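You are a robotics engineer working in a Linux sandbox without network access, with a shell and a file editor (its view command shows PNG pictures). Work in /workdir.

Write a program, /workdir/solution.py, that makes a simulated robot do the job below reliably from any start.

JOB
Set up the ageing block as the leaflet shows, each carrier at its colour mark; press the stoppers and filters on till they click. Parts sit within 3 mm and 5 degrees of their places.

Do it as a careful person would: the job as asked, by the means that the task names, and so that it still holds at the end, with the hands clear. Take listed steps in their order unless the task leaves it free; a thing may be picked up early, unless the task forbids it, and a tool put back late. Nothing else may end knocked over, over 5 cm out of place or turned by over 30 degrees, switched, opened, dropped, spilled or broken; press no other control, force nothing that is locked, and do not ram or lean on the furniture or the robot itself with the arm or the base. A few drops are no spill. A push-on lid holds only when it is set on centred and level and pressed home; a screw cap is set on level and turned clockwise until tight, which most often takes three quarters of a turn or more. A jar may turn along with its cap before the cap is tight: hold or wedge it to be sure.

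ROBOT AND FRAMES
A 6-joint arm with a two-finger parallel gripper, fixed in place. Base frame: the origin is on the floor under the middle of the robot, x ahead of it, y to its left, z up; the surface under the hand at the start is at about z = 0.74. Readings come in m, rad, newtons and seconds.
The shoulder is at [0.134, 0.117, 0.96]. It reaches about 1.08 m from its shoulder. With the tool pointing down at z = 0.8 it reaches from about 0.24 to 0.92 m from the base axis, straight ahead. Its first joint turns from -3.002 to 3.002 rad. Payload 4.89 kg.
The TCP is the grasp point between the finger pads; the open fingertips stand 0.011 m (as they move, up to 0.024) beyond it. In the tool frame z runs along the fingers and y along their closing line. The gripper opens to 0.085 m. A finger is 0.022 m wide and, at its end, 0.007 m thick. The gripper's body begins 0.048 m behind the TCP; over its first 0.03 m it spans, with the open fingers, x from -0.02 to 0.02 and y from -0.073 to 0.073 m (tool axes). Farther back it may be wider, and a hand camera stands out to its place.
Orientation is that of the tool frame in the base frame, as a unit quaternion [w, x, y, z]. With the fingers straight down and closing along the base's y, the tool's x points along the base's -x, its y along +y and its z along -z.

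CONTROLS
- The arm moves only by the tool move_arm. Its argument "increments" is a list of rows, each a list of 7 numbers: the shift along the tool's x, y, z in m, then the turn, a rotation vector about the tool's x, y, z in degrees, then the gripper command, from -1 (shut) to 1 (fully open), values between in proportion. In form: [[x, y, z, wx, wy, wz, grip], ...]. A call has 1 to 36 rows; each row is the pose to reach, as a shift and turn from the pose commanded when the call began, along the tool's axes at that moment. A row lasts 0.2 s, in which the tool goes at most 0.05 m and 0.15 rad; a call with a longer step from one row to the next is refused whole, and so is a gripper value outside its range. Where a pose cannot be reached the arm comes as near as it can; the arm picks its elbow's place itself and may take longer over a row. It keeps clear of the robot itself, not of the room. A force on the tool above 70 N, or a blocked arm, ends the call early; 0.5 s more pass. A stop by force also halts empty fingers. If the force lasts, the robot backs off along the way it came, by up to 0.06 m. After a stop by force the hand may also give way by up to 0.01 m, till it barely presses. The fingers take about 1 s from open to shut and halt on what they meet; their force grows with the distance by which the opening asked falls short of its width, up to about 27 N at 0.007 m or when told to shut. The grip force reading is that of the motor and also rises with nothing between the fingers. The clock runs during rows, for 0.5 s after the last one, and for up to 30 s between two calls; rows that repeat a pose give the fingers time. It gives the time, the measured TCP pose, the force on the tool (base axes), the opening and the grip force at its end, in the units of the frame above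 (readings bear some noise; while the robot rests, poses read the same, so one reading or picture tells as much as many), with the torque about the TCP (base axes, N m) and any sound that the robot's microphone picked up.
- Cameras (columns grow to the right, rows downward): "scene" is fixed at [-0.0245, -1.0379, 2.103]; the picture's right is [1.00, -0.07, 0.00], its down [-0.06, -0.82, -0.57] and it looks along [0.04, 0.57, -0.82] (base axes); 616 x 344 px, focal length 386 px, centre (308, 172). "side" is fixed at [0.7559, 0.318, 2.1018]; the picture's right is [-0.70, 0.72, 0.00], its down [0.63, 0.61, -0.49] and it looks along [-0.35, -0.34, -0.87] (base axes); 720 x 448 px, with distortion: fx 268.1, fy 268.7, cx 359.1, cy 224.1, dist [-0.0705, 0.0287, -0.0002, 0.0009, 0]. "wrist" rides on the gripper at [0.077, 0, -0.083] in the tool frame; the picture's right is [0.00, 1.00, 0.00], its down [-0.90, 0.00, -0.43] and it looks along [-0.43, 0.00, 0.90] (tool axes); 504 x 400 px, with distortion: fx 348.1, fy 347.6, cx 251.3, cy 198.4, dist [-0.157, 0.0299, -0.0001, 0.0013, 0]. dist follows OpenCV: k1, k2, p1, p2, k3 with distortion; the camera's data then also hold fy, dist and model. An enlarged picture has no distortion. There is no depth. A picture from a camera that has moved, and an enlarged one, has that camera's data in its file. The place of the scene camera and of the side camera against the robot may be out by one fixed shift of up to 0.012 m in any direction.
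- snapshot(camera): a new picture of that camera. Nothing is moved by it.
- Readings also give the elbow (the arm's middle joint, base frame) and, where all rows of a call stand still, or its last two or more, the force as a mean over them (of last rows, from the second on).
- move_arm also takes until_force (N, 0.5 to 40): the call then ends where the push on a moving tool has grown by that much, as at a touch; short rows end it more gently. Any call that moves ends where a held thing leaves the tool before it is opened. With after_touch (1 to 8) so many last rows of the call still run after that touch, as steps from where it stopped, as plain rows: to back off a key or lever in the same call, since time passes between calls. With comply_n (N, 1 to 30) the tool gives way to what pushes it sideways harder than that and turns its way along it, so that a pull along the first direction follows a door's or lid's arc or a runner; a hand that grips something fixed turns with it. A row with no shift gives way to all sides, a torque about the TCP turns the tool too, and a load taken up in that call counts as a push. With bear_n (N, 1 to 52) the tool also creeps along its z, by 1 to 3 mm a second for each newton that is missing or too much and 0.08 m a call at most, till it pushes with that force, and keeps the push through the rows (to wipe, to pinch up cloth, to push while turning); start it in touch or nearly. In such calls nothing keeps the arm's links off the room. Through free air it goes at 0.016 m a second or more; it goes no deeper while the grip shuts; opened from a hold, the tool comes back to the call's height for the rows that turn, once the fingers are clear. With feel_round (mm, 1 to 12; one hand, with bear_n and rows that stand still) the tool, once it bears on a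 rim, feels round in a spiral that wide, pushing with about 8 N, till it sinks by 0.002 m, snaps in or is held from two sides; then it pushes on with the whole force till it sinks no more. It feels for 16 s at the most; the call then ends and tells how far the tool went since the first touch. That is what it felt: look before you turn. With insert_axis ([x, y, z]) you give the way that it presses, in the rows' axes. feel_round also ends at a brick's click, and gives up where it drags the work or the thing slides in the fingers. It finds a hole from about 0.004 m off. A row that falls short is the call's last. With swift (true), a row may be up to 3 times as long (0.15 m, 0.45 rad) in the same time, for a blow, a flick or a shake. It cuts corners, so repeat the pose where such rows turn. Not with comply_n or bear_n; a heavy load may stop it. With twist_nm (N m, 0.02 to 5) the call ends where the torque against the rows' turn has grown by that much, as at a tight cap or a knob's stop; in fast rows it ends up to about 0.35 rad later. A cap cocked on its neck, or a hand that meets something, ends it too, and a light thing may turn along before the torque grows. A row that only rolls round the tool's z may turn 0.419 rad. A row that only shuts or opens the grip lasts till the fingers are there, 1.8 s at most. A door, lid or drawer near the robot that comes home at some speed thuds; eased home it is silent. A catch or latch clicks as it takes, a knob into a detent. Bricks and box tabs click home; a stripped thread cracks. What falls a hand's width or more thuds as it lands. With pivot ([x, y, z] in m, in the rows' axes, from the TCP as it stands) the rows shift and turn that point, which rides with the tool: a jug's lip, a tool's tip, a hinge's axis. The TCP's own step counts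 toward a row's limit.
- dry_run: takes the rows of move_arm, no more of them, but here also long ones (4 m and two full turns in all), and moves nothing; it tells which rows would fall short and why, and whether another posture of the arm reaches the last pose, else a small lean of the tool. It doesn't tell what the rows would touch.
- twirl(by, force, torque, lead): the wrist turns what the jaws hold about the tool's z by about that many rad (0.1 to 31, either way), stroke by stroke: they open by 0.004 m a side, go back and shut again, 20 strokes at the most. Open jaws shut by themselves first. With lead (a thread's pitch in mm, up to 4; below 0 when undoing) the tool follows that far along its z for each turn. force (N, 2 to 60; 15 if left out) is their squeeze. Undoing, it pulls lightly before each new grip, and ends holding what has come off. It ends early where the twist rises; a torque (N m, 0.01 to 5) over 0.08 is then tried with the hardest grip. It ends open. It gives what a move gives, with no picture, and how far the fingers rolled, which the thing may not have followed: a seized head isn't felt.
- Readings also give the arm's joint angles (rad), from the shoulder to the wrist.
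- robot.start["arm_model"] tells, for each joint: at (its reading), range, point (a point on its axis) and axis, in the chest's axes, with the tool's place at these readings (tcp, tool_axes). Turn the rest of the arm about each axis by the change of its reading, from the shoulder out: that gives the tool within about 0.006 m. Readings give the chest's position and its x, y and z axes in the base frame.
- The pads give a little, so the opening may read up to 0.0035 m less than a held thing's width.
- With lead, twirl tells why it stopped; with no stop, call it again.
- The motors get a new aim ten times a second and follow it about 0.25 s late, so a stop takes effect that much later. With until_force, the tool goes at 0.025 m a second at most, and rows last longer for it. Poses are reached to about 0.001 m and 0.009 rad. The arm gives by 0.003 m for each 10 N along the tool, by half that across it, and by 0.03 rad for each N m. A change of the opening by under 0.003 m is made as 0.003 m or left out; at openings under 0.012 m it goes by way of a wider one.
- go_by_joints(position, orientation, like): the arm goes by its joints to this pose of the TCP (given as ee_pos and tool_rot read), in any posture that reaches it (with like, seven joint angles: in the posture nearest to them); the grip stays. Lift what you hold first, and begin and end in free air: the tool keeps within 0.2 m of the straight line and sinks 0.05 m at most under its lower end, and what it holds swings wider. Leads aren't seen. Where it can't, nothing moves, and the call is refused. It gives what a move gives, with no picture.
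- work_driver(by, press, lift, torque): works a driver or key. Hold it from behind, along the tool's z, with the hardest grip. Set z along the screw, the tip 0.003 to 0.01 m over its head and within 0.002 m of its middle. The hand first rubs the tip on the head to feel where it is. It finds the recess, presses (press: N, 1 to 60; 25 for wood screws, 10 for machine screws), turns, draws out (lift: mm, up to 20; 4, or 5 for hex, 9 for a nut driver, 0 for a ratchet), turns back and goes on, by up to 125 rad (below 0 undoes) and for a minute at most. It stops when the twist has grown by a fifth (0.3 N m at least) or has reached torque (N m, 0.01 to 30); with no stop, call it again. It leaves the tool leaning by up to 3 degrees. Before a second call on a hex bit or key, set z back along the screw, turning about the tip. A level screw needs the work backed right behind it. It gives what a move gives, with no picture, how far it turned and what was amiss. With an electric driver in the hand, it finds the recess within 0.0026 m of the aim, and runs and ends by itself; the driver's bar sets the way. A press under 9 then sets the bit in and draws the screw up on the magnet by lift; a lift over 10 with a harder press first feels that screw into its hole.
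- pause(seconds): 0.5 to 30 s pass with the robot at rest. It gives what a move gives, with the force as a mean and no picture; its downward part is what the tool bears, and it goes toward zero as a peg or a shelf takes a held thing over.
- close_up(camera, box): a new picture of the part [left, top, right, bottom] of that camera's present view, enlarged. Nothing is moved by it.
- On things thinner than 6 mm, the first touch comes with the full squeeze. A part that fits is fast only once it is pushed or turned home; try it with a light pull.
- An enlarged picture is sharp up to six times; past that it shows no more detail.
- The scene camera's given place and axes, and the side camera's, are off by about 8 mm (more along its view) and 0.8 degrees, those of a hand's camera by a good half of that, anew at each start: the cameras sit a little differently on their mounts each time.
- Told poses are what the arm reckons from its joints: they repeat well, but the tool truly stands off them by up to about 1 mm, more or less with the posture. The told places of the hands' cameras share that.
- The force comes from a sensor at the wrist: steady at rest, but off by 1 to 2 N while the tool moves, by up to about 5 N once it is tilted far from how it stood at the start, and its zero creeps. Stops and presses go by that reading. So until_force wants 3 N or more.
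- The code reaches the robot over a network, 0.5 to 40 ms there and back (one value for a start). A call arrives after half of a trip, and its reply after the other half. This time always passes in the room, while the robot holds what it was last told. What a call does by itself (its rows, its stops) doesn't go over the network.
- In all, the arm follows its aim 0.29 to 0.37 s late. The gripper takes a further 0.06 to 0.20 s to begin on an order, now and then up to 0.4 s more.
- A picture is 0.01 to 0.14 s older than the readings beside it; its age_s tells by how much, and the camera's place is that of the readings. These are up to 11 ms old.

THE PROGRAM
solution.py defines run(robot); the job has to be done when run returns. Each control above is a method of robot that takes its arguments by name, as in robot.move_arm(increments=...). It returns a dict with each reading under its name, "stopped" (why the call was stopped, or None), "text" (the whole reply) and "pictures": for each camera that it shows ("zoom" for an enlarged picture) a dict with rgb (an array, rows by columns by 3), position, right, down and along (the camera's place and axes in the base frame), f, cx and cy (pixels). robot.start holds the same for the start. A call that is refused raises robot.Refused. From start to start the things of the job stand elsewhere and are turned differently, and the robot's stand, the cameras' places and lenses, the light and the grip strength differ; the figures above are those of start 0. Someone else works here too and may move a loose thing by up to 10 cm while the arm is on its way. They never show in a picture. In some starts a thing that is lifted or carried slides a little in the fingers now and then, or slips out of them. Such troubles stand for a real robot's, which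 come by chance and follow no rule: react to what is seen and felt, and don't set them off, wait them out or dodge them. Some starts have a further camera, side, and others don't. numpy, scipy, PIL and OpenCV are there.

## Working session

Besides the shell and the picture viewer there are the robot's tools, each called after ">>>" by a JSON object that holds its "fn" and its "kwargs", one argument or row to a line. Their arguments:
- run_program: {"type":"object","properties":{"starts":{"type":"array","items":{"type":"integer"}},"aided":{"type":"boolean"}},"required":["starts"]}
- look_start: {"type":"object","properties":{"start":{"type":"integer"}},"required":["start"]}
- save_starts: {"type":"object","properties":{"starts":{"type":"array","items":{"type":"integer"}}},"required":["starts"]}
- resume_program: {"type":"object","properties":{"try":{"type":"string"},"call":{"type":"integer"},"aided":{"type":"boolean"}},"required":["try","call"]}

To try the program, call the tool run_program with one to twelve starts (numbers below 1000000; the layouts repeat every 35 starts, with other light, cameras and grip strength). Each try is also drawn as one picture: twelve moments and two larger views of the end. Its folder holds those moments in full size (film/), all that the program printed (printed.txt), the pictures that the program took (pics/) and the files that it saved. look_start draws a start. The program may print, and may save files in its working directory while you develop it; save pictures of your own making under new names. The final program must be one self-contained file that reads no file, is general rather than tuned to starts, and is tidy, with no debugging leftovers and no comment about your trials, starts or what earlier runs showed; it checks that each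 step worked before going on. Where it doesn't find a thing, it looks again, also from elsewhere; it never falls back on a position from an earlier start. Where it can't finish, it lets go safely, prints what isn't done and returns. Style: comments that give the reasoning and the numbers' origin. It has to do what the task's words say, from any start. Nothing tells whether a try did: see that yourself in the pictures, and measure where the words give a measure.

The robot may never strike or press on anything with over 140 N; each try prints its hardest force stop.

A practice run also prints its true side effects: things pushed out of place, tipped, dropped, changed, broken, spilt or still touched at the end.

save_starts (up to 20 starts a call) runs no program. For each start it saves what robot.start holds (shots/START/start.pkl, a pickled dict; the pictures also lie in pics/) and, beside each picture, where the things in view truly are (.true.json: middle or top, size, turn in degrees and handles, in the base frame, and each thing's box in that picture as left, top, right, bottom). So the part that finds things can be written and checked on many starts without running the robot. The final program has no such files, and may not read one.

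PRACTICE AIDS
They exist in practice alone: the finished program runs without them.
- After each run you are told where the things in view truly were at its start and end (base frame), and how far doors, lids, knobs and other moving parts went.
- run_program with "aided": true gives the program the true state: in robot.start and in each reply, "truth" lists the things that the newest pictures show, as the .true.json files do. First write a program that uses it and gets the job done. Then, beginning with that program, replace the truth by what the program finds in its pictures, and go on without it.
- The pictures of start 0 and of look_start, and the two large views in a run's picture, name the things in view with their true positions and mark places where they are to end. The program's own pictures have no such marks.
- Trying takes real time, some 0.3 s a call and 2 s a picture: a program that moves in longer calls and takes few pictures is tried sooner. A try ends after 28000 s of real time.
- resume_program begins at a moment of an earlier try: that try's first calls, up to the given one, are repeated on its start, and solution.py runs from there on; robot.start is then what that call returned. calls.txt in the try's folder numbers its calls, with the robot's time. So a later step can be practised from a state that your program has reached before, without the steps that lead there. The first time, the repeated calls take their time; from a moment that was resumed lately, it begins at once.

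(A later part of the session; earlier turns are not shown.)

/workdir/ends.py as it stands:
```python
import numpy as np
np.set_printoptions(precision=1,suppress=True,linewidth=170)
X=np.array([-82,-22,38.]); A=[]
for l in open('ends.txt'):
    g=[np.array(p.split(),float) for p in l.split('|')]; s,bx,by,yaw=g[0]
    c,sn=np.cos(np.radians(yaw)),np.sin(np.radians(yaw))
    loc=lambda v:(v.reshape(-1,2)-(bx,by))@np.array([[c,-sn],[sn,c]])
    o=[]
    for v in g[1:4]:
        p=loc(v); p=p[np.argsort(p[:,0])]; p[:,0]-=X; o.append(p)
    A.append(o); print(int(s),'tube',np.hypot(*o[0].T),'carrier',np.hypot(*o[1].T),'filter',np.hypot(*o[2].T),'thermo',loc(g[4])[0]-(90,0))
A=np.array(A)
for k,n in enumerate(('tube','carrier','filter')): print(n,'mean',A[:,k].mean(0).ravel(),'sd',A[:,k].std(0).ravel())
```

View /workdir/runs/055_start7005/film.png

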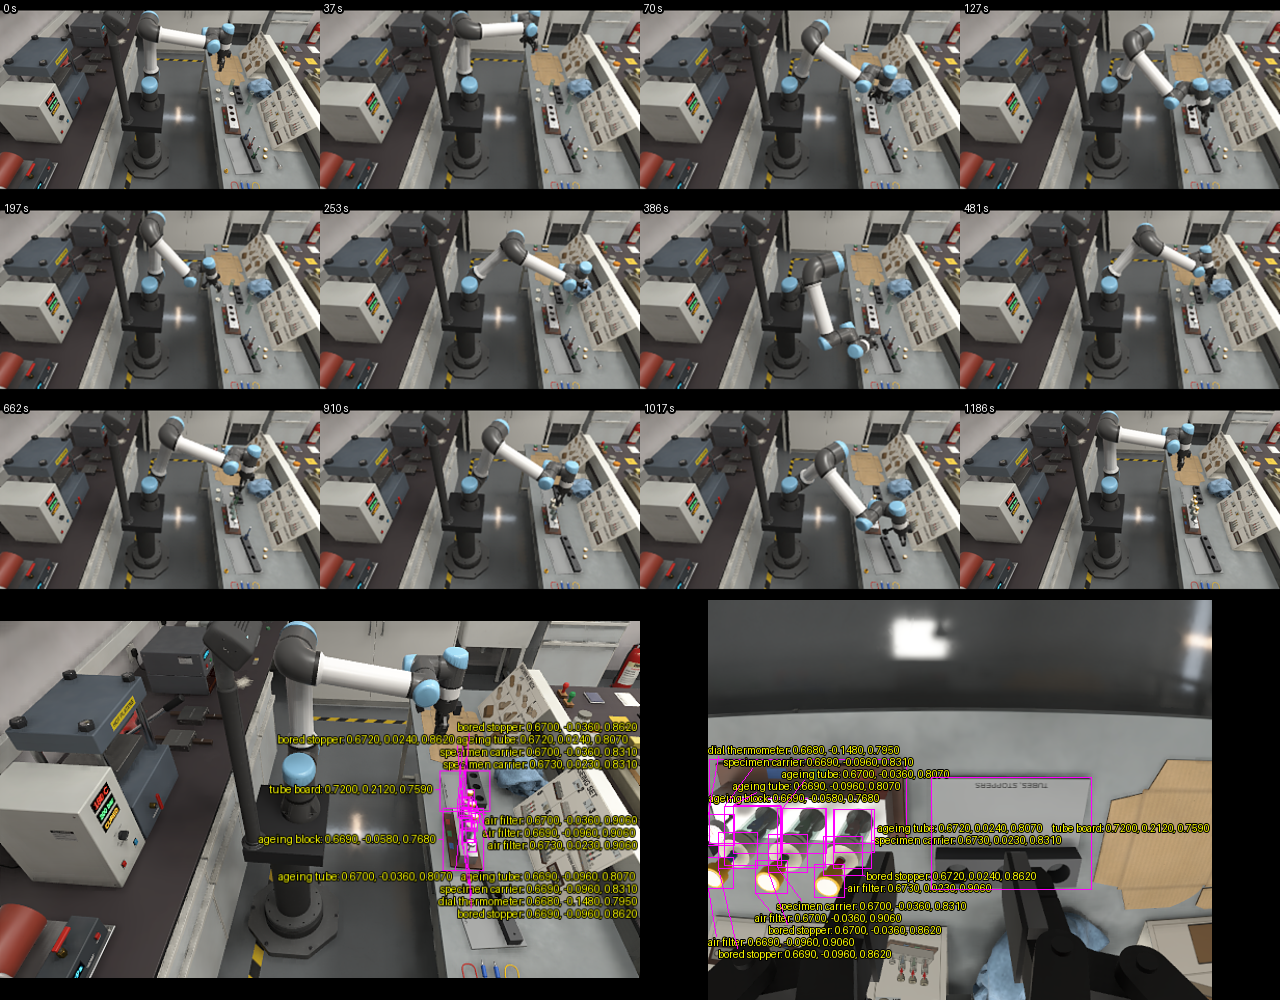

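>>> {"fn": "run_program", "kwargs": {
  "starts": [7007,7008,7009,7010,7011,7012,7013]
}}

```text
start 7007: the program ran to its end; ended at 1164 s after 567 calls; force stops 0; side effects: none; picture: runs/056_start7007/film.png
truly, at the start (base frame, m): ageing block middle [0.689, -0.261, 0.768], turned -179.0 degrees; ageing tube middle [0.818, 0.044, 0.756], turned 106.0 degrees; specimen carrier middle [0.721, -0.479, 0.823], turned -90.0 degrees; ageing tube middle [0.892, 0.003, 0.755], turned 94.0 degrees; specimen carrier middle [0.721, -0.549, 0.823], turned -90.0 degrees; ageing tube middle [0.649, -0.017, 0.803], turned -166.0 degrees; specimen carrier middle [0.721, -0.409, 0.823], turned -90.0 degrees; dial thermometer middle [0.567, -0.414, 0.753], turned -118.0 degrees; bored stopper middle [0.644, 0.053, 0.762], turned 95.0 degrees; air filter middle [0.801, -0.397, 0.752], turned -139.0 degrees; bored stopper middle [0.653, -0.143, 0.754], turned -71.0 degrees; air filter middle [0.512, -0.456, 0.751], turned 134.0 degrees; bored stopper middle [0.555, -0.135, 0.754], turned -104.0 degrees; air filter middle [0.592, -0.633, 0.76], turned 40.0 degrees
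truly, at the end (base frame, m): ageing block middle [0.689, -0.261, 0.768], turned -179.0 degrees; ageing tube middle [0.711, -0.26, 0.807], turned 67.0 degrees; specimen carrier middle [0.771, -0.259, 0.831], turned -179.0 degrees; ageing tube middle [0.651, -0.261, 0.807], turned 84.0 degrees; specimen carrier middle [0.712, -0.26, 0.831], turned -178.0 degrees; ageing tube middle [0.771, -0.258, 0.807], turned -180.0 degrees; specimen carrier middle [0.652, -0.262, 0.831], turned -179.0 degrees; dial thermometer middle [0.6, -0.263, 0.796], turned 55.0 degrees; bored stopper middle [0.711, -0.26, 0.862], turned 84.0 degrees; air filter middle [0.771, -0.259, 0.906], turned -130.0 degrees; bored stopper middle [0.651, -0.261, 0.862], turned -76.0 degrees; air filter middle [0.651, -0.262, 0.906], turned 146.0 degrees; bored stopper middle [0.771, -0.258, 0.862], turned -97.0 degrees; air filter middle [0.712, -0.26, 0.906], turned 63.0 degrees
truly, parts that move: brown kit box lid flap turns from 90 (shut) to 0 (open) degrees: 0 at the start, 0 to 0 on the way, 0 at the end; brown kit box left lid wing turns from 90 (shut) to 0 (open) degrees: 0 at the start, 0 to 0 on the way, 0 at the end
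All is set up.

start 7008: the program ran to its end; ended at 1356 s after 685 calls; force stops 0; side effects: none; picture: runs/056_start7008/film.png
truly, at the start (base frame, m): ageing block middle [0.442, -0.53, 0.768], turned -140.0 degrees; ageing tube middle [0.609, -0.43, 0.795], turned 116.0 degrees; specimen carrier middle [0.246, -0.694, 0.823], turned -135.0 degrees; ageing tube middle [0.535, -0.314, 0.803], turned 66.0 degrees; specimen carrier middle [0.197, -0.744, 0.823], turned -135.0 degrees; ageing tube middle [0.478, -0.203, 0.795], turned 6.0 degrees; specimen carrier middle [0.296, -0.645, 0.823], turned -135.0 degrees; dial thermometer middle [0.301, -0.76, 0.749], turned -7.0 degrees; bored stopper middle [0.602, -0.217, 0.762], turned 140.0 degrees; air filter middle [0.323, -0.851, 0.752], turned -129.0 degrees; bored stopper middle [0.451, -0.337, 0.757], turned -65.0 degrees; air filter middle [0.074, -0.765, 0.751], turned -26.0 degrees; bored stopper middle [0.275, -0.516, 0.754], turned -65.0 degrees; air filter middle [0.369, -0.707, 0.752], turned 95.0 degrees; carrier board middle [0.193, -0.684, 0.759], turned -135.0 degrees
truly, at the end (base frame, m): ageing block middle [0.442, -0.53, 0.768], turned -140.0 degrees; ageing tube middle [0.413, -0.555, 0.807], turned 92.0 degrees; specimen carrier middle [0.506, -0.478, 0.831], turned -141.0 degrees; ageing tube middle [0.505, -0.477, 0.807], turned 46.0 degrees; specimen carrier middle [0.46, -0.517, 0.831], turned -140.0 degrees; ageing tube middle [0.46, -0.516, 0.807], turned -18.0 degrees; specimen carrier middle [0.413, -0.556, 0.831], turned -141.0 degrees; dial thermometer middle [0.372, -0.588, 0.796], turned -2.0 degrees; bored stopper middle [0.505, -0.477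, 0.862], turned 113.0 degrees; air filter middle [0.506, -0.478, 0.906], turned -103.0 degrees; bored stopper middle [0.413, -0.555, 0.862], turned -41.0 degrees; air filter middle [0.413, -0.556, 0.906], turned 91.0 degrees; bored stopper middle [0.46, -0.516, 0.862], turned -42.0 degrees; air filter middle [0.46, -0.517, 0.906], turned 105.0 degrees; carrier board middle [0.193, -0.684, 0.759], turned -135.0 degrees
truly, parts that move: brown kit box lid turns from 90 (shut) to 0 (open) degrees: 0 at the start, 0 to 0 on the way, 0 at the end; brown kit box lid flap turns from 90 (shut) to 0 (open) degrees: 0 at the start, 0 to 0 on the way, 0 at the end; brown kit box right lid wing turns from 90 (shut) to 0 (open) degrees: 0 at the start, 0 to 0 on the way, 0 at the end
tube for bore 1: the tube didn't come up (stopped in row 2: the held thing left the tool; the commanded pose is now the measured one)
stopper for bore 1: the stopper is no longer where it was
filter for bore 3: the arm was stopped on its way (stopped in row 11: the held thing left the tool; the commanded pose is now the measured one)
All is set up.

start 7009: the program ran to its end; ended at 1239 s after 587 calls; force stops 0; side effects: none; picture: runs/056_start7009/film.png
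truly, at the start (base frame, m): ageing block middle [0.824, -0.206, 0.768], turned -91.0 degrees; ageing tube middle [0.8, 0.148, 0.803], turned -86.0 degrees; specimen carrier middle [0.815, -0.467, 0.823], turned -90.0 degrees; ageing tube middle [0.686, 0.121, 0.803], turned 2.0 degrees; specimen carrier middle [0.815, -0.537, 0.823], turned -90.0 degrees; ageing tube middle [0.705, -0.145, 0.795], turned 107.0 degrees; specimen carrier middle [0.815, -0.397, 0.823], turned -90.0 degrees; dial thermometer middle [0.939, -0.597, 0.749], turned -65.0 degrees; bored stopper middle [0.945, -0.008, 0.754], turned -6.0 degrees; air filter middle [0.648, -0.444, 0.752], turned -14.0 degrees; bored stopper middle [0.889, 0.0, 0.754], turned -4.0 degrees; air filter middle [0.772, -0.414, 0.76], turned -30.0 degrees; bored stopper middle [0.683, -0.083, 0.754], turned 110.0 degrees; air filter middle [0.721, -0.534, 0.76], turned 8.0 degrees; brown kit box right lid wing middle [0.682, 0.327, 0.741], turned to 0.0 degrees (shut 90.0, open 0.0); brown kit box right back ear middle [0.672, 0.439, 0.741], turned to 0.0 degrees (shut 90.0, open 0.0)
truly, at the end (base frame, m): ageing block middle [0.824, -0.206, 0.768], turned -91.0 degrees; ageing tube middle [0.825, -0.125, 0.807], turned -109.0 degrees; specimen carrier middle [0.825, -0.126, 0.831], turned -90.0 degrees; ageing tube middle [0.825, -0.185, 0.807], turned -21.0 degrees; specimen carrier middle [0.826, -0.184, 0.831], turned -91.0 degrees; ageing tube middle [0.825, -0.245, 0.807], turned 104.0 degrees; specimen carrier middle [0.825, -0.244, 0.831], turned -91.0 degrees; dial thermometer middle [0.824, -0.297, 0.796], turned -12.0 degrees; bored stopper middle [0.825, -0.245, 0.862], turned -24.0 degrees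; air filter middle [0.825, -0.126, 0.906], turned 15.0 degrees; bored stopper middle [0.825, -0.125, 0.862], turned -12.0 degrees; air filter middle [0.825, -0.245, 0.906], turned -23.0 degrees; bored stopper middle [0.825, -0.185, 0.862], turned 109.0 degrees; air filter middle [0.825, -0.184, 0.906], turned 30.0 degrees; brown kit box right lid wing middle [0.682, 0.327, 0.741], turned to 0.0 degrees (shut 90.0, open 0.0); brown kit box right back ear middle [0.672, 0.439, 0.741], turned to 0.0 degrees (shut 90.0, open 0.0)
truly, parts that move: brown kit box right lid wing turns from 90 (shut) to 0 (open) degrees: 0 at the start, 0 to 0 on the way, 0 at the end; brown kit box right back ear turns from 90 (shut) to 0 (open) degrees: 0 at the start, 0 to 0 on the way, 0 at the end; brown kit box lid turns from 90 (shut) to 0 (open) degrees: 0 at the start, 0 to 0 on the way, 0 at the end; brown kit box lid flap turns from 90 (shut) to 0 (open) degrees: 0 at the start, 0 to 0 on the way, 0 at the end
All is set up.

start 7010: the program ran to its end; ended at 1097 s after 544 calls; force stops 0; side effects: none; picture: runs/056_start7010/film.png
truly, at the start (base frame, m): ageing block middle [0.731, -0.26, 0.768], turned -176.0 degrees; ageing tube middle [0.766, 0.145, 0.803], turned -88.0 degrees; specimen carrier middle [0.753, -0.475, 0.823], turned -96.0 degrees; ageing tube middle [0.772, -0.119, 0.795], turned 173.0 degrees; specimen carrier middle [0.746, -0.545, 0.823], turned -96.0 degrees; ageing tube middle [0.608, -0.062, 0.795], turned 143.0 degrees; specimen carrier middle [0.761, -0.405, 0.823], turned -96.0 degrees; dial thermometer middle [0.648, -0.55, 0.757], turned -145.0 degrees; bored stopper middle [0.64, -0.151, 0.754],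 turned -45.0 degrees; air filter middle [0.875, -0.521, 0.752], turned 148.0 degrees; bored stopper middle [0.832, 0.037, 0.756], turned 102.0 degrees; air filter middle [0.682, -0.376, 0.76], turned 116.0 degrees; bored stopper middle [0.711, -0.107, 0.754], turned 27.0 degrees; air filter middle [0.851, -0.4, 0.752], turned 100.0 degrees; tube board middle [0.724, 0.073, 0.759], turned -88.0 degrees
truly, at the end (base frame, m): ageing block middle [0.731, -0.26, 0.768], turned -176.0 degrees; ageing tube middle [0.813, -0.254, 0.807], turned -118.0 degrees; specimen carrier middle [0.813, -0.255, 0.831], turned -175.0 degrees; ageing tube middle [0.694, -0.263, 0.807], turned 156.0 degrees; specimen carrier middle [0.754, -0.259, 0.831], turned -175.0 degrees; ageing tube middle [0.753, -0.259, 0.807], turned 134.0 degrees; specimen carrier middle [0.693, -0.263, 0.831], turned -175.0 degrees; dial thermometer middle [0.642, -0.266, 0.796], turned 147.0 degrees; bored stopper middle [0.753, -0.259, 0.862], turned -49.0 degrees; air filter middle [0.693, -0.263, 0.906], turned 154.0 degrees; bored stopper middle [0.694, -0.263, 0.862], turned 25.0 degrees; air filter middle [0.754, -0.259, 0.906], turned 127.0 degrees; bored stopper middle [0.813, -0.254, 0.862], turned 24.0 degrees; air filter middle [0.813, -0.255, 0.906], turned 111.0 degrees; tube board middle [0.724, 0.073, 0.759], turned -88.0 degrees
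truly, parts that move: brown kit box lid flap turns from 90 (shut) to 0 (open) degrees: 0 at the start, 0 to 0 on the way, 0 at the end; brown kit box lid turns from 90 (shut) to 0 (open) degrees: 0 at the start, 0 to 0 on the way, 0 at the end; brown kit box right lid wing turns from 90 (shut) to 0 (open) degrees: 0 at the start, 0 to 0 on the way, 0 at the end
All is set up.

start 7011: the program ran to its end; ended at 1134 s after 550 calls; force stops 0; side effects: none; picture: runs/056_start7011/film.png
truly, at the start (base frame, m): ageing block middle [0.773, -0.242, 0.768], turned -90.0 degrees; ageing tube middle [0.608, 0.015, 0.795], turned -106.0 degrees; specimen carrier middle [0.765, -0.517, 0.823], turned -90.0 degrees; ageing tube middle [0.849, -0.047, 0.795], turned -105.0 degrees; specimen carrier middle [0.765, -0.587, 0.823], turned -90.0 degrees; ageing tube middle [0.651, -0.285, 0.795], turned 156.0 degrees; specimen carrier middle [0.765, -0.447, 0.823], turned -90.0 degrees; dial thermometer middle [0.919, -0.547, 0.749], turned -53.0 degrees; bored stopper middle [0.822, 0.047, 0.754], turned 2.0 degrees; air filter middle [0.852, -0.425, 0.752], turned 76.0 degrees; bored stopper middle [0.634, -0.187, 0.754], turned 12.0 degrees; air filter middle [0.6, -0.506, 0.752], turned -168.0 degrees; bored stopper middle [0.723, -0.054, 0.762], turned -112.0 degrees; air filter middle [0.706, -0.65, 0.76], turned 14.0 degrees; brown kit box right lid wing middle [0.632, 0.277, 0.741], turned to 0.0 degrees (shut 90.0, open 0.0); brown kit box right back ear middle [0.622, 0.389, 0.741], turned to 0.0 degrees (shut 90.0, open 0.0)
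truly, at the end (base frame, m): ageing block middle [0.773, -0.242, 0.768], turned -90.0 degrees; ageing tube middle [0.773, -0.281, 0.807], turned -126.0 degrees; specimen carrier middle [0.773, -0.16, 0.831], turned -90.0 degrees; ageing tube middle [0.773, -0.22, 0.807], turned -121.0 degrees; specimen carrier middle [0.773, -0.22, 0.831], turned -90.0 degrees; ageing tube middle [0.772, -0.16, 0.807], turned 172.0 degrees; specimen carrier middle [0.773, -0.281, 0.831], turned -90.0 degrees; dial thermometer middle [0.773, -0.333, 0.796], turned 20.0 degrees; bored stopper middle [0.773, -0.281, 0.862], turned -17.0 degrees; air filter middle [0.773, -0.281, 0.906], turned 76.0 degrees; bored stopper middle [0.772, -0.16, 0.862], turned 19.0 degrees; air filter middle [0.773, -0.16, 0.906], turned -138.0 degrees; bored stopper middle [0.773, -0.22, 0.862], turned -127.0 degrees; air filter middle [0.773, -0.22, 0.906], turned 36.0 degrees; brown kit box right lid wing middle [0.632, 0.277, 0.741], turned to 0.0 degrees (shut 90.0, open 0.0); brown kit box right back ear middle [0.622, 0.389, 0.741], turned to 0.0 degrees (shut 90.0, open 0.0)
truly, parts that move: brown kit box right lid wing turns from 90 (shut) to 0 (open) degrees: 0 at the start, 0 to 0 on the way, 0 at the end; brown kit box right back ear turns from 90 (shut) to 0 (open) degrees: 0 at the start, 0 to 0 on the way, 0 at the end; brown kit box lid turns from 90 (shut) to 0 (open) degrees: 0 at the start, 0 to 0 on the way, 0 at the end; brown kit box back wall turns from 90 (shut) to 0 (open) degrees: -0 at the start, -0 to -0 on the way, -0 at the end; brown kit box lid flap turns from 90 (shut) to 0 (open) degrees: 0 at the start, 0 to 0 on the way, 0 at the end
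All is set up.

start 7012: the program ran to its end; ended at 1178 s after 564 calls; force stops 0; side effects: none; picture: runs/056_start7012/film.png
truly, at the start (base frame, m): ageing block middle [0.845, -0.153, 0.768], turned -89.0 degrees; ageing tube middle [0.708, 0.169, 0.803], turned 177.0 degrees; specimen carrier middle [0.789, -0.411, 0.823], turned -90.0 degrees; ageing tube middle [0.744, -0.045, 0.795], turned -3.0 degrees; specimen carrier middle [0.789, -0.481, 0.823], turned -90.0 degrees; ageing tube middle [0.698, -0.183, 0.795], turned -101.0 degrees; specimen carrier middle [0.789, -0.341, 0.823], turned -90.0 degrees; dial thermometer middle [0.898, -0.614, 0.749], turned -8.0 degrees; bored stopper middle [0.668, -0.048, 0.754], turned -78.0 degrees; air filter middle [0.798, -0.584, 0.752], turned 59.0 degrees; bored stopper middle [0.932, 0.022, 0.754], turned -87.0 degrees; air filter middle [0.649, -0.608, 0.752], turned -117.0 degrees; bored stopper middle [0.631, 0.011, 0.754], turned -3.0 degrees; air filter middle [0.894, -0.421, 0.752], turned 42.0 degrees; tube board middle [0.77, 0.112, 0.759], turned -90.0 degrees; brown kit box right lid wing middle [0.682, 0.377, 0.741], turned to 0.0 degrees (shut 90.0, open 0.0)
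truly, at the end (base frame, m): ageing block middle [0.845, -0.153, 0.768], turned -89.0 degrees; ageing tube middle [0.845, -0.19, 0.807], turned 152.0 degrees; specimen carrier middle [0.844, -0.072, 0.831], turned -88.0 degrees; ageing tube middle [0.844, -0.071, 0.807], turned -1.0 degrees; specimen carrier middle [0.844, -0.132, 0.831], turned -89.0 degrees; ageing tube middle [0.844, -0.131, 0.807], turned -95.0 degrees; specimen carrier middle [0.846, -0.189, 0.831], turned -89.0 degrees; dial thermometer middle [0.845, -0.243, 0.795], turned 66.0 degrees; bored stopper middle [0.844, -0.131, 0.862], turned -80.0 degrees; air filter middle [0.846, -0.19, 0.906], turned 82.0 degrees; bored stopper middle [0.844, -0.071, 0.862], turned -92.0 degrees; air filter middle [0.844, -0.071, 0.906], turned -78.0 degrees; bored stopper middle [0.845, -0.19, 0.862], turned -15.0 degrees; air filter middle [0.844, -0.132, 0.906], turned 58.0 degrees; tube board middle [0.77, 0.112, 0.759], turned -90.0 degrees; brown kit box right lid wing middle [0.682, 0.377, 0.741], turned to 0.0 degrees (shut 90.0, open 0.0)
truly, parts that move: brown kit box right lid wing turns from 90 (shut) to 0 (open) degrees: 0 at the start, 0 to 0 on the way, 0 at the end; brown kit box lid turns from 90 (shut) to 0 (open) degrees: 0 at the start, 0 to 0 on the way, 0 at the end; brown kit box lid flap turns from 90 (shut) to 0 (open) degrees: 0 at the start, 0 to 0 on the way, 0 at the end
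All is set up.

start 7013: the program ran to its end; ended at 1206 s after 620 calls; force stops 0; side effects: none; picture: runs/056_start7013/film.png
truly, at the start (base frame, m): ageing block middle [0.433, 0.551, 0.768], turned -174.0 degrees; ageing tube middle [0.169, 0.58, 0.795], turned -86.0 degrees; specimen carrier middle [0.649, 0.394, 0.823], turned -48.0 degrees; ageing tube middle [0.175, 0.785, 0.803], turned -1.0 degrees; specimen carrier middle [0.695, 0.342, 0.823], turned -48.0 degrees; ageing tube middle [0.143, 0.643, 0.795], turned -58.0 degrees; specimen carrier middle [0.602, 0.446, 0.823], turned -48.0 degrees; dial thermometer middle [0.564, 0.305, 0.753], turned 166.0 degrees; bored stopper middle [0.094, 0.717, 0.754], turned 148.0 degrees; air filter middle [0.793, 0.453, 0.752], turned 20.0 degrees; bored stopper middle [0.214, 0.722, 0.762], turned -48.0 degrees; air filter middle [0.445, 0.323, 0.752], turned -104.0 degrees; bored stopper middle [0.246, 0.679, 0.762], turned 143.0 degrees; air filter middle [0.721, 0.476, 0.752], turned -49.0 degrees; carrier board middle [0.635, 0.342, 0.759], turned -48.0 degrees; blue plug middle [0.712, 0.145, 0.746], turned 46.0 degrees
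truly, at the end (base frame, m): ageing block middle [0.433, 0.551, 0.768], turned -174.0 degrees; ageing tube middle [0.515, 0.559, 0.807], turned -110.0 degrees; specimen carrier middle [0.516, 0.559, 0.831], turned -172.0 degrees; ageing tube middle [0.455, 0.554, 0.807], turned -25.0 degrees; specimen carrier middle [0.456, 0.554, 0.831], turned -172.0 degrees; ageing tube middle [0.395, 0.547, 0.807], turned -86.0 degrees; specimen carrier middle [0.396, 0.547, 0.831], turned -174.0 degrees; dial thermometer middle [0.343, 0.543, 0.795], turned -139.0 degrees; bored stopper middle [0.515, 0.559, 0.862], turned 103.0 degrees; air filter middle [0.455, 0.554, 0.906], turned 38.0 degrees; bored stopper middle [0.455, 0.554, 0.862], turned -65.0 degrees; air filter middle [0.516, 0.56, 0.906], turned -90.0 degrees; bored stopper middle [0.395, 0.547, 0.862], turned 118.0 degrees; air filter middle [0.396, 0.547, 0.906], turned -28.0 degrees; carrier board middle [0.635, 0.342, 0.759], turned -48.0 degrees
truly, parts that move: brown kit box right lid wing turns from 90 (shut) to 0 (open) degrees: 0 at the start, 0 to 0 on the way, 0 at the end; brown kit box right back ear turns from 90 (shut) to 0 (open) degrees: 0 at the start, 0 to 0 on the way, 0 at the end; brown kit box lid flap turns from 90 (shut) to 0 (open) degrees: 0 at the start, 0 to 0 on the way, 0 at the end
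stopper for bore 1: the stopper didn't come up (stopped in row 2: the held thing left the tool; the commanded pose is now the measured one)
filter for bore 1: the filter is no longer where it was
All is set up.
```

```bash
cd /workdir && md5sum solution.py
cat >> ends.txt <<'E'
7007 689 -261 -179 | 711 -260 651 -261 771 -258 | 771 -259 712 -260 652 -262 | 771 -259 651 -262 712 -260 | 600 -263
7008 442 -530 -140 | 413 -555 505 -477 460 -516 | 506 -478 460 -517 413 -556 | 506 -478 413 -556 460 -517 | 372 -588
7009 824 -206 -91 | 825 -125 825 -185 825 -245 | 825 -126 826 -184 825 -244 | 825 -126 825 -245 825 -184 | 824 -297
7010 731 -260 -176 | 813 -254 694 -263 753 -259 | 813 -255 754 -259 693 -263 | 693 -263 754 -259 813 -255 | 642 -266
7011 773 -242 -90 | 773 -281 773 -220 772 -160 | 773 -160 773 -220 773 -281 | 773 -281 773 -160 773 -220 | 773 -333
7012 845 -153 -89 | 845 -190 844 -71 844 -131 | 844 -72 844 -132 846 -189 | 846 -190 844 -71 844 -132 | 845 -243
7013 433 551 -174 | 515 559 455 554 395 547 | 516 559 456 554 396 547 | 455 554 516 560 396 547 | 343 543
E
python3 ends.py | tail -10
```

```text
7c9184cd5fbb5b93600f91e2944fb48d  solution.py
7007 tube [1.6 0.6 0.7] carrier [0.6 1.2 1. ] filter [0.6 1.2 0.3] thermo [-1.   0.4]
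7008 tube [0.3 1.2 0.6] carrier [1.4 1.6 1.6] filter [1.4 1.6 1.6] thermo [ 0.9 -0.6]
7009 tube [1.1 1.2 1.9] carrier [2.  1.6 1.7] filter [2.  0.6 1.9] thermo [1.  1.6]
7010 tube [0.3 0.5 1. ] carrier [0.7 1.2 0.4] filter [0.7 1.2 0.4] thermo [-0.8 -0.2]
7011 tube [1. 0. 1.] carrier [0. 0. 1.] filter [0. 0. 1.] thermo [ 1. -0.]
7012 tube [0.4 0.6 1.2] carrier [1.1 1.2 2. ] filter [0.4 1.2 1. ] thermo [-0.  -1.6]
7013 tube [0.7 0.7 0.2] carrier [1.6 1.3 0.8] filter [1.5 0.7 0.8] thermo [ 0.3 -1.5]
tube mean [-0.2  0.2 -0.1  0.  -0.   0.1] sd [0.7 0.8 0.5 0.6 0.6 0.7]
carrier mean [-0.3  0.5 -0.2  0.3 -0.3  0.3] sd [1.  1.  0.7 0.8 0.8 0.9]
filter mean [-0.3  0.4 -0.1  0.2 -0.   0.3] sd [1.  0.9 0.6 0.7 0.7 0.9]
```

>>> {"fn": "run_program", "kwargs": {
  "starts": [7014,7015,7016,7017,7018,7019,7020]
}}

```text
start 7014: the program ran to its end; ended at 1188 s after 571 calls; force stops 0; side effects: none; picture: runs/057_start7014/film.png
truly, at the start (base frame, m): ageing block middle [0.815, -0.148, 0.768], turned -87.0 degrees; ageing tube middle [0.88, 0.078, 0.755], turned 89.0 degrees; specimen carrier middle [0.743, -0.426, 0.823], turned -98.0 degrees; ageing tube middle [0.641, -0.168, 0.795], turned -116.0 degrees; specimen carrier middle [0.734, -0.496, 0.823], turned -98.0 degrees; ageing tube middle [0.603, 0.13, 0.795], turned 114.0 degrees; specimen carrier middle [0.753, -0.357, 0.823], turned -98.0 degrees; dial thermometer middle [0.851, -0.422, 0.749], turned -159.0 degrees; bored stopper middle [0.834, 0.112, 0.754], turned 85.0 degrees; air filter middle [0.849, -0.334, 0.752], turned -29.0 degrees; bored stopper middle [0.602, 0.021, 0.754], turned 101.0 degrees; air filter middle [0.601, -0.532, 0.76], turned 84.0 degrees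; bored stopper middle [0.629, -0.104, 0.754], turned -127.0 degrees; air filter middle [0.939, -0.452, 0.752], turned -83.0 degrees; brown kit box right lid wing middle [0.632, 0.377, 0.741], turned to 0.0 degrees (shut 90.0, open 0.0); tube board middle [0.72, 0.112, 0.759], turned -90.0 degrees
truly, at the end (base frame, m): ageing block middle [0.815, -0.148, 0.768], turned -87.0 degrees; ageing tube middle [0.817, -0.186, 0.807], turned 96.0 degrees; specimen carrier middle [0.812, -0.066, 0.831], turned -87.0 degrees; ageing tube middle [0.814, -0.126, 0.807], turned -102.0 degrees; specimen carrier middle [0.815, -0.126, 0.831], turned -86.0 degrees; ageing tube middle [0.811, -0.066, 0.807], turned 103.0 degrees; specimen carrier middle [0.818, -0.186, 0.831], turned -86.0 degrees; dial thermometer middle [0.82, -0.238, 0.796], turned 42.0 degrees; bored stopper middle [0.814, -0.126, 0.862], turned 172.0 degrees; air filter middle [0.811, -0.066, 0.906], turned -11.0 degrees; bored stopper middle [0.817, -0.186, 0.862], turned 92.0 degrees; air filter middle [0.815, -0.126, 0.906], turned 117.0 degrees; bored stopper middle [0.811, -0.066, 0.862], turned -124.0 degrees; air filter middle [0.818, -0.186, 0.906], turned -72.0 degrees; brown kit box right lid wing middle [0.632, 0.377, 0.741], turned to 0.0 degrees (shut 90.0, open 0.0); tube board middle [0.72, 0.112, 0.759], turned -90.0 degrees
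truly, parts that move: brown kit box right lid wing turns from 90 (shut) to 0 (open) degrees: 0 at the start, 0 to 0 on the way, 0 at the end; brown kit box lid turns from 90 (shut) to 0 (open) degrees: 0 at the start, 0 to 0 on the way, 0 at the end; brown kit box lid flap turns from 90 (shut) to 0 (open) degrees: 0 at the start, 0 to 0 on the way, 0 at the end
All is set up.

start 7015: the program ran to its end; ended at 1415 s after 699 calls; force stops 0; side effects: none; picture: runs/057_start7015/film.png
truly, at the start (base frame, m): ageing block middle [0.733, -0.247, 0.768], turned -92.0 degrees; ageing tube middle [0.54, 0.067, 0.795], turned -94.0 degrees; specimen carrier middle [0.667, -0.511, 0.823], turned -89.0 degrees; ageing tube middle [0.543, 0.009, 0.795], turned -136.0 degrees; specimen carrier middle [0.668, -0.581, 0.823], turned -89.0 degrees; ageing tube middle [0.595, -0.17, 0.795], turned -76.0 degrees; specimen carrier middle [0.666, -0.441, 0.823], turned -89.0 degrees; dial thermometer middle [0.758, -0.423, 0.749], turned 76.0 degrees; bored stopper middle [0.65, 0.011, 0.762], turned -170.0 degrees; air filter middle [0.795, -0.574, 0.752], turned -61.0 degrees; bored stopper middle [0.584, -0.332, 0.754], turned -66.0 degrees; air filter middle [0.755, -0.486, 0.752], turned -102.0 degrees; bored stopper middle [0.533, -0.093, 0.754], turned -49.0 degrees; air filter middle [0.78, -0.662, 0.752], turned -6.0 degrees; tube board middle [0.689, 0.016, 0.759], turned -88.0 degrees; ageing leaflet middle [0.933, -0.29, 0.873], turned -94.0 degrees
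truly, at the end (base frame, m): ageing block middle [0.733, -0.247, 0.768], turned -92.0 degrees; ageing tube middle [0.735, -0.227, 0.807], turned -107.0 degrees; specimen carrier middle [0.737, -0.167, 0.831], turned -91.0 degrees; ageing tube middle [0.736, -0.166, 0.807], turned -151.0 degrees; specimen carrier middle [0.735, -0.226, 0.831], turned -92.0 degrees; ageing tube middle [0.732, -0.285, 0.807], turned -78.0 degrees; specimen carrier middle [0.733, -0.286, 0.831], turned -91.0 degrees; dial thermometer middle [0.731, -0.337, 0.795], turned -6.0 degrees; bored stopper middle [0.735, -0.227, 0.862], turned 171.0 degrees; air filter middle [0.735, -0.226, 0.906], turned -47.0 degrees; bored stopper middle [0.732, -0.285, 0.862], turned -19.0 degrees; air filter middle [0.736, -0.166, 0.906], turned -81.0 degrees; bored stopper middle [0.736, -0.166, 0.862], turned -47.0 degrees; air filter middle [0.733, -0.286, 0.906], turned 8.0 degrees; tube board middle [0.689, 0.016, 0.759], turned -88.0 degrees; ageing leaflet middle [0.933, -0.29, 0.873], turned -94.0 degrees
truly, parts that move: brown kit box left lid wing turns from 90 (shut) to 0 (open) degrees: 0 at the start, 0 to 0 on the way, 0 at the end; brown kit box lid turns from 90 (shut) to 0 (open) degrees: 0 at the start, 0 to 0 on the way, 0 at the end; brown kit box lid flap turns from 90 (shut) to 0 (open) degrees: 0 at the start, 0 to 0 on the way, 0 at the end; brown kit box right lid wing turns from 90 (shut) to 0 (open) degrees: 0 at the start, 0 to 0 on the way, 0 at the end
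tube for bore 2: the tube didn't come up (stopped in row 2: the held thing left the tool; the commanded pose is now the measured one)
stopper for bore 1: the stopper didn't come up (stopped in row 2: the held thing left the tool; the commanded pose is now the measured one)
stopper for bore 3: the arm was stopped on its way (stopped in row 9: the held thing left the tool; the commanded pose is now the measured one)
All is set up.

start 7016: the program ran to its end; ended at 1058 s after 545 calls; force stops 0; side effects: none; picture: runs/057_start7016/film.png
truly, at the start (base frame, m): ageing block middle [0.662, 0.046, 0.768], turned 164.0 degrees; ageing tube middle [0.742, 0.179, 0.795], turned 142.0 degrees; specimen carrier middle [0.715, -0.167, 0.823], turned -90.0 degrees; ageing tube middle [0.509, 0.433, 0.756], turned -88.0 degrees; specimen carrier middle [0.715, -0.237, 0.823], turned -90.0 degrees; ageing tube middle [0.546, 0.326, 0.795], turned -162.0 degrees; specimen carrier middle [0.715, -0.097, 0.823], turned -90.0 degrees; dial thermometer middle [0.804, -0.287, 0.749], turned 42.0 degrees; bored stopper middle [0.78, 0.355, 0.754], turned 79.0 degrees; air filter middle [0.887, -0.171, 0.752], turned -56.0 degrees; bored stopper middle [0.617, 0.178, 0.754], turned 118.0 degrees; air filter middle [0.657, -0.22, 0.76], turned 77.0 degrees; bored stopper middle [0.77, 0.422, 0.756], turned 16.0 degrees; air filter middle [0.536, -0.13, 0.752], turned -164.0 degrees; tube board middle [0.67, 0.362, 0.759], turned -90.0 degrees
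truly, at the end (base frame, m): ageing block middle [0.662, 0.046, 0.768], turned 164.0 degrees; ageing tube middle [0.683, 0.039, 0.807], turned 128.0 degrees; specimen carrier middle [0.74, 0.021, 0.831], turned 163.0 degrees; ageing tube middle [0.626, 0.056, 0.807], turned -19.0 degrees; specimen carrier middle [0.683, 0.038, 0.831], turned 163.0 degrees; ageing tube middle [0.74, 0.022, 0.807], turned 165.0 degrees; specimen carrier middle [0.625, 0.056, 0.831], turned 164.0 degrees; dial thermometer middle [0.575, 0.071, 0.795], turned 177.0 degrees; bored stopper middle [0.683, 0.039, 0.862], turned 58.0 degrees; air filter middle [0.625, 0.056, 0.906], turned -42.0 degrees; bored stopper middle [0.74, 0.022, 0.862], turned 103.0 degrees; air filter middle [0.683, 0.038, 0.906], turned 98.0 degrees; bored stopper middle [0.626, 0.056, 0.862], turned -77.0 degrees; air filter middle [0.74, 0.022, 0.906], turned -143.0 degrees; tube board middle [0.67, 0.362, 0.759], turned -90.0 degrees
truly, parts that move: brown kit box right lid wing turns from 90 (shut) to 0 (open) degrees: 0 at the start, 0 to 0 on the way, 0 at the end; brown kit box lid flap turns from 90 (shut) to 0 (open) degrees: 0 at the start, 0 to 0 on the way, 0 at the end
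All is set up.

start 7017: the program ran to its end; ended at 1190 s after 591 calls; force stops 0; side effects: none; picture: runs/057_start7017/film.png
truly, at the start (base frame, m): ageing block middle [0.8, -0.211, 0.768], turned -80.0 degrees; ageing tube middle [0.89, 0.036, 0.795], turned 11.0 degrees; specimen carrier middle [0.815, -0.467, 0.823], turned -90.0 degrees; ageing tube middle [0.74, 0.126, 0.803], turned 139.0 degrees; specimen carrier middle [0.815, -0.537, 0.823], turned -90.0 degrees; ageing tube middle [0.65, -0.311, 0.795], turned -86.0 degrees; specimen carrier middle [0.815, -0.397, 0.823], turned -90.0 degrees; dial thermometer middle [0.641, -0.427, 0.749], turned 24.0 degrees; bored stopper middle [0.655, 0.051, 0.754], turned -107.0 degrees; air filter middle [0.714, -0.622, 0.76], turned -98.0 degrees; bored stopper middle [0.645, -0.135, 0.754], turned 8.0 degrees; air filter middle [0.874, -0.422, 0.752], turned 149.0 degrees; bored stopper middle [0.96, -0.013, 0.754], turned 121.0 degrees; air filter middle [0.893, -0.493, 0.752], turned -179.0 degrees
truly, at the end (base frame, m): ageing block middle [0.8, -0.211, 0.768], turned -80.0 degrees; ageing tube middle [0.787, -0.131, 0.807], turned -4.0 degrees; specimen carrier middle [0.787, -0.131, 0.831], turned -80.0 degrees; ageing tube middle [0.797, -0.19, 0.807], turned 112.0 degrees; specimen carrier middle [0.798, -0.19, 0.831], turned -79.0 degrees; ageing tube middle [0.808, -0.248, 0.807], turned -72.0 degrees; specimen carrier middle [0.808, -0.247, 0.831], turned -79.0 degrees; dial thermometer middle [0.816, -0.3, 0.796], turned -32.0 degrees; bored stopper middle [0.787, -0.131, 0.862], turned -121.0 degrees; air filter middle [0.787, -0.131, 0.906], turned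 -64.0 degrees; bored stopper middle [0.797, -0.19, 0.862], turned 19.0 degrees; air filter middle [0.798, -0.19, 0.906], turned 160.0 degrees; bored stopper middle [0.808, -0.248, 0.862], turned 58.0 degrees; air filter middle [0.808, -0.248, 0.906], turned -168.0 degrees
truly, parts that move: brown kit box right lid wing turns from 90 (shut) to 0 (open) degrees: 0 at the start, 0 to 0 on the way, 0 at the end; brown kit box lid turns from 90 (shut) to 0 (open) degrees: 0 at the start, 0 to 0 on the way, 0 at the end; brown kit box lid flap turns from 90 (shut) to 0 (open) degrees: 0 at the start, 0 to 0 on the way, 0 at the end
stopper for bore 2: the fingers didn't get hold of the stopper
All is set up.

start 7018: the program ran to its end; ended at 1061 s after 523 calls; force stops 0; side effects: none; picture: runs/057_start7018/film.png
truly, at the start (base frame, m): ageing block middle [0.791, -0.205, 0.768], turned -93.0 degrees; ageing tube middle [0.663, 0.145, 0.795], turned 21.0 degrees; specimen carrier middle [0.807, -0.472, 0.823], turned -90.0 degrees; ageing tube middle [0.643, -0.057, 0.795], turned 6.0 degrees; specimen carrier middle [0.807, -0.542, 0.823], turned -90.0 degrees; ageing tube middle [0.733, 0.136, 0.803], turned 0.0 degrees; specimen carrier middle [0.808, -0.402, 0.823], turned -90.0 degrees; dial thermometer middle [0.638, -0.652, 0.749], turned 151.0 degrees; bored stopper middle [0.677, -0.22, 0.754], turned 157.0 degrees; air filter middle [0.809, -0.707, 0.752], turned 170.0 degrees; bored stopper middle [0.635, -0.005, 0.754], turned -83.0 degrees; air filter middle [0.634, -0.502, 0.752], turned -170.0 degrees; bored stopper middle [0.882, -0.029, 0.756], turned 78.0 degrees; air filter middle [0.876, -0.394, 0.752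], turned 54.0 degrees; tube board middle [0.77, 0.062, 0.759], turned -90.0 degrees
truly, at the end (base frame, m): ageing block middle [0.791, -0.205, 0.768], turned -93.0 degrees; ageing tube middle [0.793, -0.183, 0.807], turned -5.0 degrees; specimen carrier middle [0.796, -0.123, 0.831], turned -93.0 degrees; ageing tube middle [0.79, -0.242, 0.807], turned -6.0 degrees; specimen carrier middle [0.794, -0.184, 0.831], turned -94.0 degrees; ageing tube middle [0.797, -0.123, 0.807], turned -18.0 degrees; specimen carrier middle [0.79, -0.243, 0.831], turned -94.0 degrees; dial thermometer middle [0.786, -0.294, 0.795], turned 116.0 degrees; bored stopper middle [0.797, -0.123, 0.862], turned 171.0 degrees; air filter middle [0.79, -0.243, 0.906], turned -171.0 degrees; bored stopper middle [0.793, -0.183, 0.862], turned -94.0 degrees; air filter middle [0.796, -0.123, 0.906], turned -136.0 degrees; bored stopper middle [0.79, -0.242, 0.862], turned 52.0 degrees; air filter middle [0.794, -0.184, 0.906], turned 65.0 degrees; tube board middle [0.77, 0.062, 0.759], turned -90.0 degrees
truly, parts that move: brown kit box right lid wing turns from 90 (shut) to 0 (open) degrees: 0 at the start, 0 to 0 on the way, 0 at the end; brown kit box lid turns from 90 (shut) to 0 (open) degrees: 0 at the start, 0 to 0 on the way, 0 at the end; brown kit box lid flap turns from 90 (shut) to 0 (open) degrees: 0 at the start, 0 to 0 on the way, 0 at the end
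All is set up.

start 7019: the program ran to its end; ended at 1246 s after 622 calls; force stops 0; side effects: none; picture: runs/057_start7019/film.png
truly, at the start (base frame, m): ageing block middle [0.863, -0.217, 0.768], turned -87.0 degrees; ageing tube middle [0.771, -0.049, 0.803], turned 169.0 degrees; specimen carrier middle [0.799, -0.482, 0.823], turned -87.0 degrees; ageing tube middle [0.627, 0.055, 0.755], turned -95.0 degrees; specimen carrier middle [0.802, -0.552, 0.823], turned -87.0 degrees; ageing tube middle [0.736, -0.325, 0.795], turned -150.0 degrees; specimen carrier middle [0.795, -0.412, 0.823], turned -87.0 degrees; dial thermometer middle [0.895, -0.669, 0.749], turned -139.0 degrees; bored stopper middle [0.645, 0.116, 0.754], turned -47.0 degrees; air filter middle [0.718, -0.485, 0.76], turned 172.0 degrees; bored stopper middle [0.645, -0.151, 0.754], turned 85.0 degrees; air filter middle [0.938, -0.567, 0.752], turned 134.0 degrees; bored stopper middle [0.661, -0.216, 0.754], turned 89.0 degrees; air filter middle [0.895, -0.46, 0.752], turned 175.0 degrees
truly, at the end (base frame, m): ageing block middle [0.863, -0.217, 0.768], turned -87.0 degrees; ageing tube middle [0.86, -0.135, 0.807], turned 166.0 degrees; specimen carrier middle [0.86, -0.136, 0.831], turned -87.0 degrees; ageing tube middle [0.865, -0.255, 0.807], turned -144.0 degrees; specimen carrier middle [0.862, -0.196, 0.831], turned -87.0 degrees; ageing tube middle [0.862, -0.195, 0.807], turned -136.0 degrees; specimen carrier middle [0.865, -0.254, 0.831], turned -88.0 degrees; dial thermometer middle [0.868, -0.308, 0.795], turned 105.0 degrees; bored stopper middle [0.86, -0.135, 0.862], turned -67.0 degrees; air filter middle [0.86, -0.136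, 0.906], turned -162.0 degrees; bored stopper middle [0.865, -0.255, 0.862], turned 86.0 degrees; air filter middle [0.865, -0.254, 0.906], turned 152.0 degrees; bored stopper middle [0.862, -0.195, 0.862], turned 93.0 degrees; air filter middle [0.862, -0.196, 0.906], turned -167.0 degrees
truly, parts that move: brown kit box right lid wing turns from 90 (shut) to 0 (open) degrees: 0 at the start, 0 to 0 on the way, 0 at the end; brown kit box lid turns from 90 (shut) to 0 (open) degrees: 0 at the start, 0 to 0 on the way, 0 at the end; brown kit box lid flap turns from 90 (shut) to 0 (open) degrees: 0 at the start, 0 to 0 on the way, 0 at the end
carrier for bore 2: the carrier didn't come up (stopped in row 2: the held thing left the tool; the commanded pose is now the measured one)
All is set up.

start 7020: the program ran to its end; ended at 1074 s after 543 calls; force stops 0; side effects: none; picture: runs/057_start7020/film.png
truly, at the start (base frame, m): ageing block middle [0.762, -0.171, 0.768], turned -173.0 degrees; ageing tube middle [0.651, 0.186, 0.795], turned 122.0 degrees; specimen carrier middle [0.816, -0.384, 0.823], turned -91.0 degrees; ageing tube middle [0.853, 0.006, 0.795], turned 8.0 degrees; specimen carrier middle [0.814, -0.454, 0.823], turned -91.0 degrees; ageing tube middle [0.726, 0.077, 0.803], turned 2.0 degrees; specimen carrier middle [0.817, -0.314, 0.823], turned -91.0 degrees; dial thermometer middle [0.657, -0.389, 0.753], turned 86.0 degrees; bored stopper middle [0.641, 0.087, 0.754], turned -102.0 degrees; air filter middle [0.647, -0.324, 0.752], turned -169.0 degrees; bored stopper middle [0.745, 0.217, 0.762], turned 33.0 degrees; air filter middle [0.941, -0.436, 0.752], turned -136.0 degrees; bored stopper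 middle [0.892, 0.145, 0.754], turned -100.0 degrees; air filter middle [0.771, -0.495, 0.76], turned 32.0 degrees
truly, at the end (base frame, m): ageing block middle [0.762, -0.171, 0.768], turned -173.0 degrees; ageing tube middle [0.784, -0.168, 0.807], turned 90.0 degrees; specimen carrier middle [0.845, -0.163, 0.831], turned -174.0 degrees; ageing tube middle [0.845, -0.162, 0.807], turned -2.0 degrees; specimen carrier middle [0.784, -0.168, 0.831], turned -172.0 degrees; ageing tube middle [0.725, -0.175, 0.807], turned -19.0 degrees; specimen carrier middle [0.726, -0.175, 0.831], turned -173.0 degrees; dial thermometer middle [0.672, -0.181, 0.795], turned -168.0 degrees; bored stopper middle [0.784, -0.168, 0.862], turned -126.0 degrees; air filter middle [0.845, -0.163, 0.906], turned -155.0 degrees; bored stopper middle [0.845, -0.162, 0.862], turned -1.0 degrees; air filter middle [0.726, -0.175, 0.906], turned -129.0 degrees; bored stopper middle [0.725, -0.175, 0.862], turned -124.0 degrees; air filter middle [0.784, -0.168, 0.906], turned 46.0 degrees
truly, parts that move: brown kit box right lid wing turns from 90 (shut) to 0 (open) degrees: 0 at the start, 0 to 0 on the way, 0 at the end; brown kit box lid flap turns from 90 (shut) to 0 (open) degrees: 0 at the start, 0 to 0 on the way, 0 at the end
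All is set up.
```

```bash
cd /workdir
cat >> ends.txt <<'E'
7014 815 -148 -87 | 817 -186 814 -126 811 -66 | 812 -66 815 -126 818 -186 | 811 -66 815 -126 818 -186 | 820 -238
7015 733 -247 -92 | 735 -227 736 -166 732 -285 | 737 -167 735 -226 733 -286 | 735 -226 736 -166 733 -286 | 731 -337
7016 662 46 164 | 683 39 626 56 740 22 | 740 21 683 38 625 56 | 625 56 683 38 740 22 | 575 71
7017 800 -211 -80 | 787 -131 797 -190 808 -248 | 787 -131 798 -190 808 -247 | 787 -131 798 -190 808 -248 | 816 -300
7018 791 -205 -93 | 793 -183 790 -242 797 -123 | 796 -123 794 -184 790 -243 | 790 -243 796 -123 794 -184 | 786 -294
7019 863 -217 -87 | 860 -135 865 -255 862 -195 | 860 -136 862 -196 865 -254 | 860 -136 865 -254 862 -196 | 868 -308
7020 762 -171 -173 | 784 -168 845 -162 725 -175 | 845 -163 784 -168 726 -175 | 845 -163 726 -175 784 -168 | 672 -181
E
python3 ends.py | tail -10
```

```text
7014 tube [0.3 0.2 0.1] carrier [1.3 1.2 1. ] filter [0.3 1.2 1. ] thermo [0.1 0.3]
7015 tube [1.  2.3 0.3] carrier [2.3 1.6 1.7] filter [1.  1.6 1.7] thermo [0.  1.1]
7016 tube [1.6 0.9 0.7] carrier [2.5 1.9 0.7] filter [1.6 1.9 0.7] thermo [ 0.5 -0.1]
7017 tube [1.5 1.1 1.5] carrier [1.5 1.9 2. ] filter [1.5 1.9 1.5] thermo [0.4 0.3]
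7018 tube [1.7 0.8 1.4] carrier [0.7 2.1 1. ] filter [0.7 2.1 1. ] thermo [-0.9 -0.3]
7019 tube [1.3 0.2 0.1] carrier [1.6 1.  0.9] filter [1.6 1.  0.9] thermo [1.1 0.2]
7020 tube [1.9 0.4 1. ] carrier [2.6 0.4 1.8] filter [2.6 0.4 1.8] thermo [ 0.5 -1. ]
tube mean [-0.2  0.4 -0.   0.1 -0.1  0.2] sd [0.7 0.9 0.6 0.6 0.6 0.7]
carrier mean [-0.1  0.7 -0.   0.5 -0.3  0.4] sd [1.1 1.  0.7 0.8 0.8 0.8]
filter mean [-0.2  0.5  0.   0.4 -0.1  0.4] sd [1.  0.9 0.7 0.8 0.7 0.9]
```

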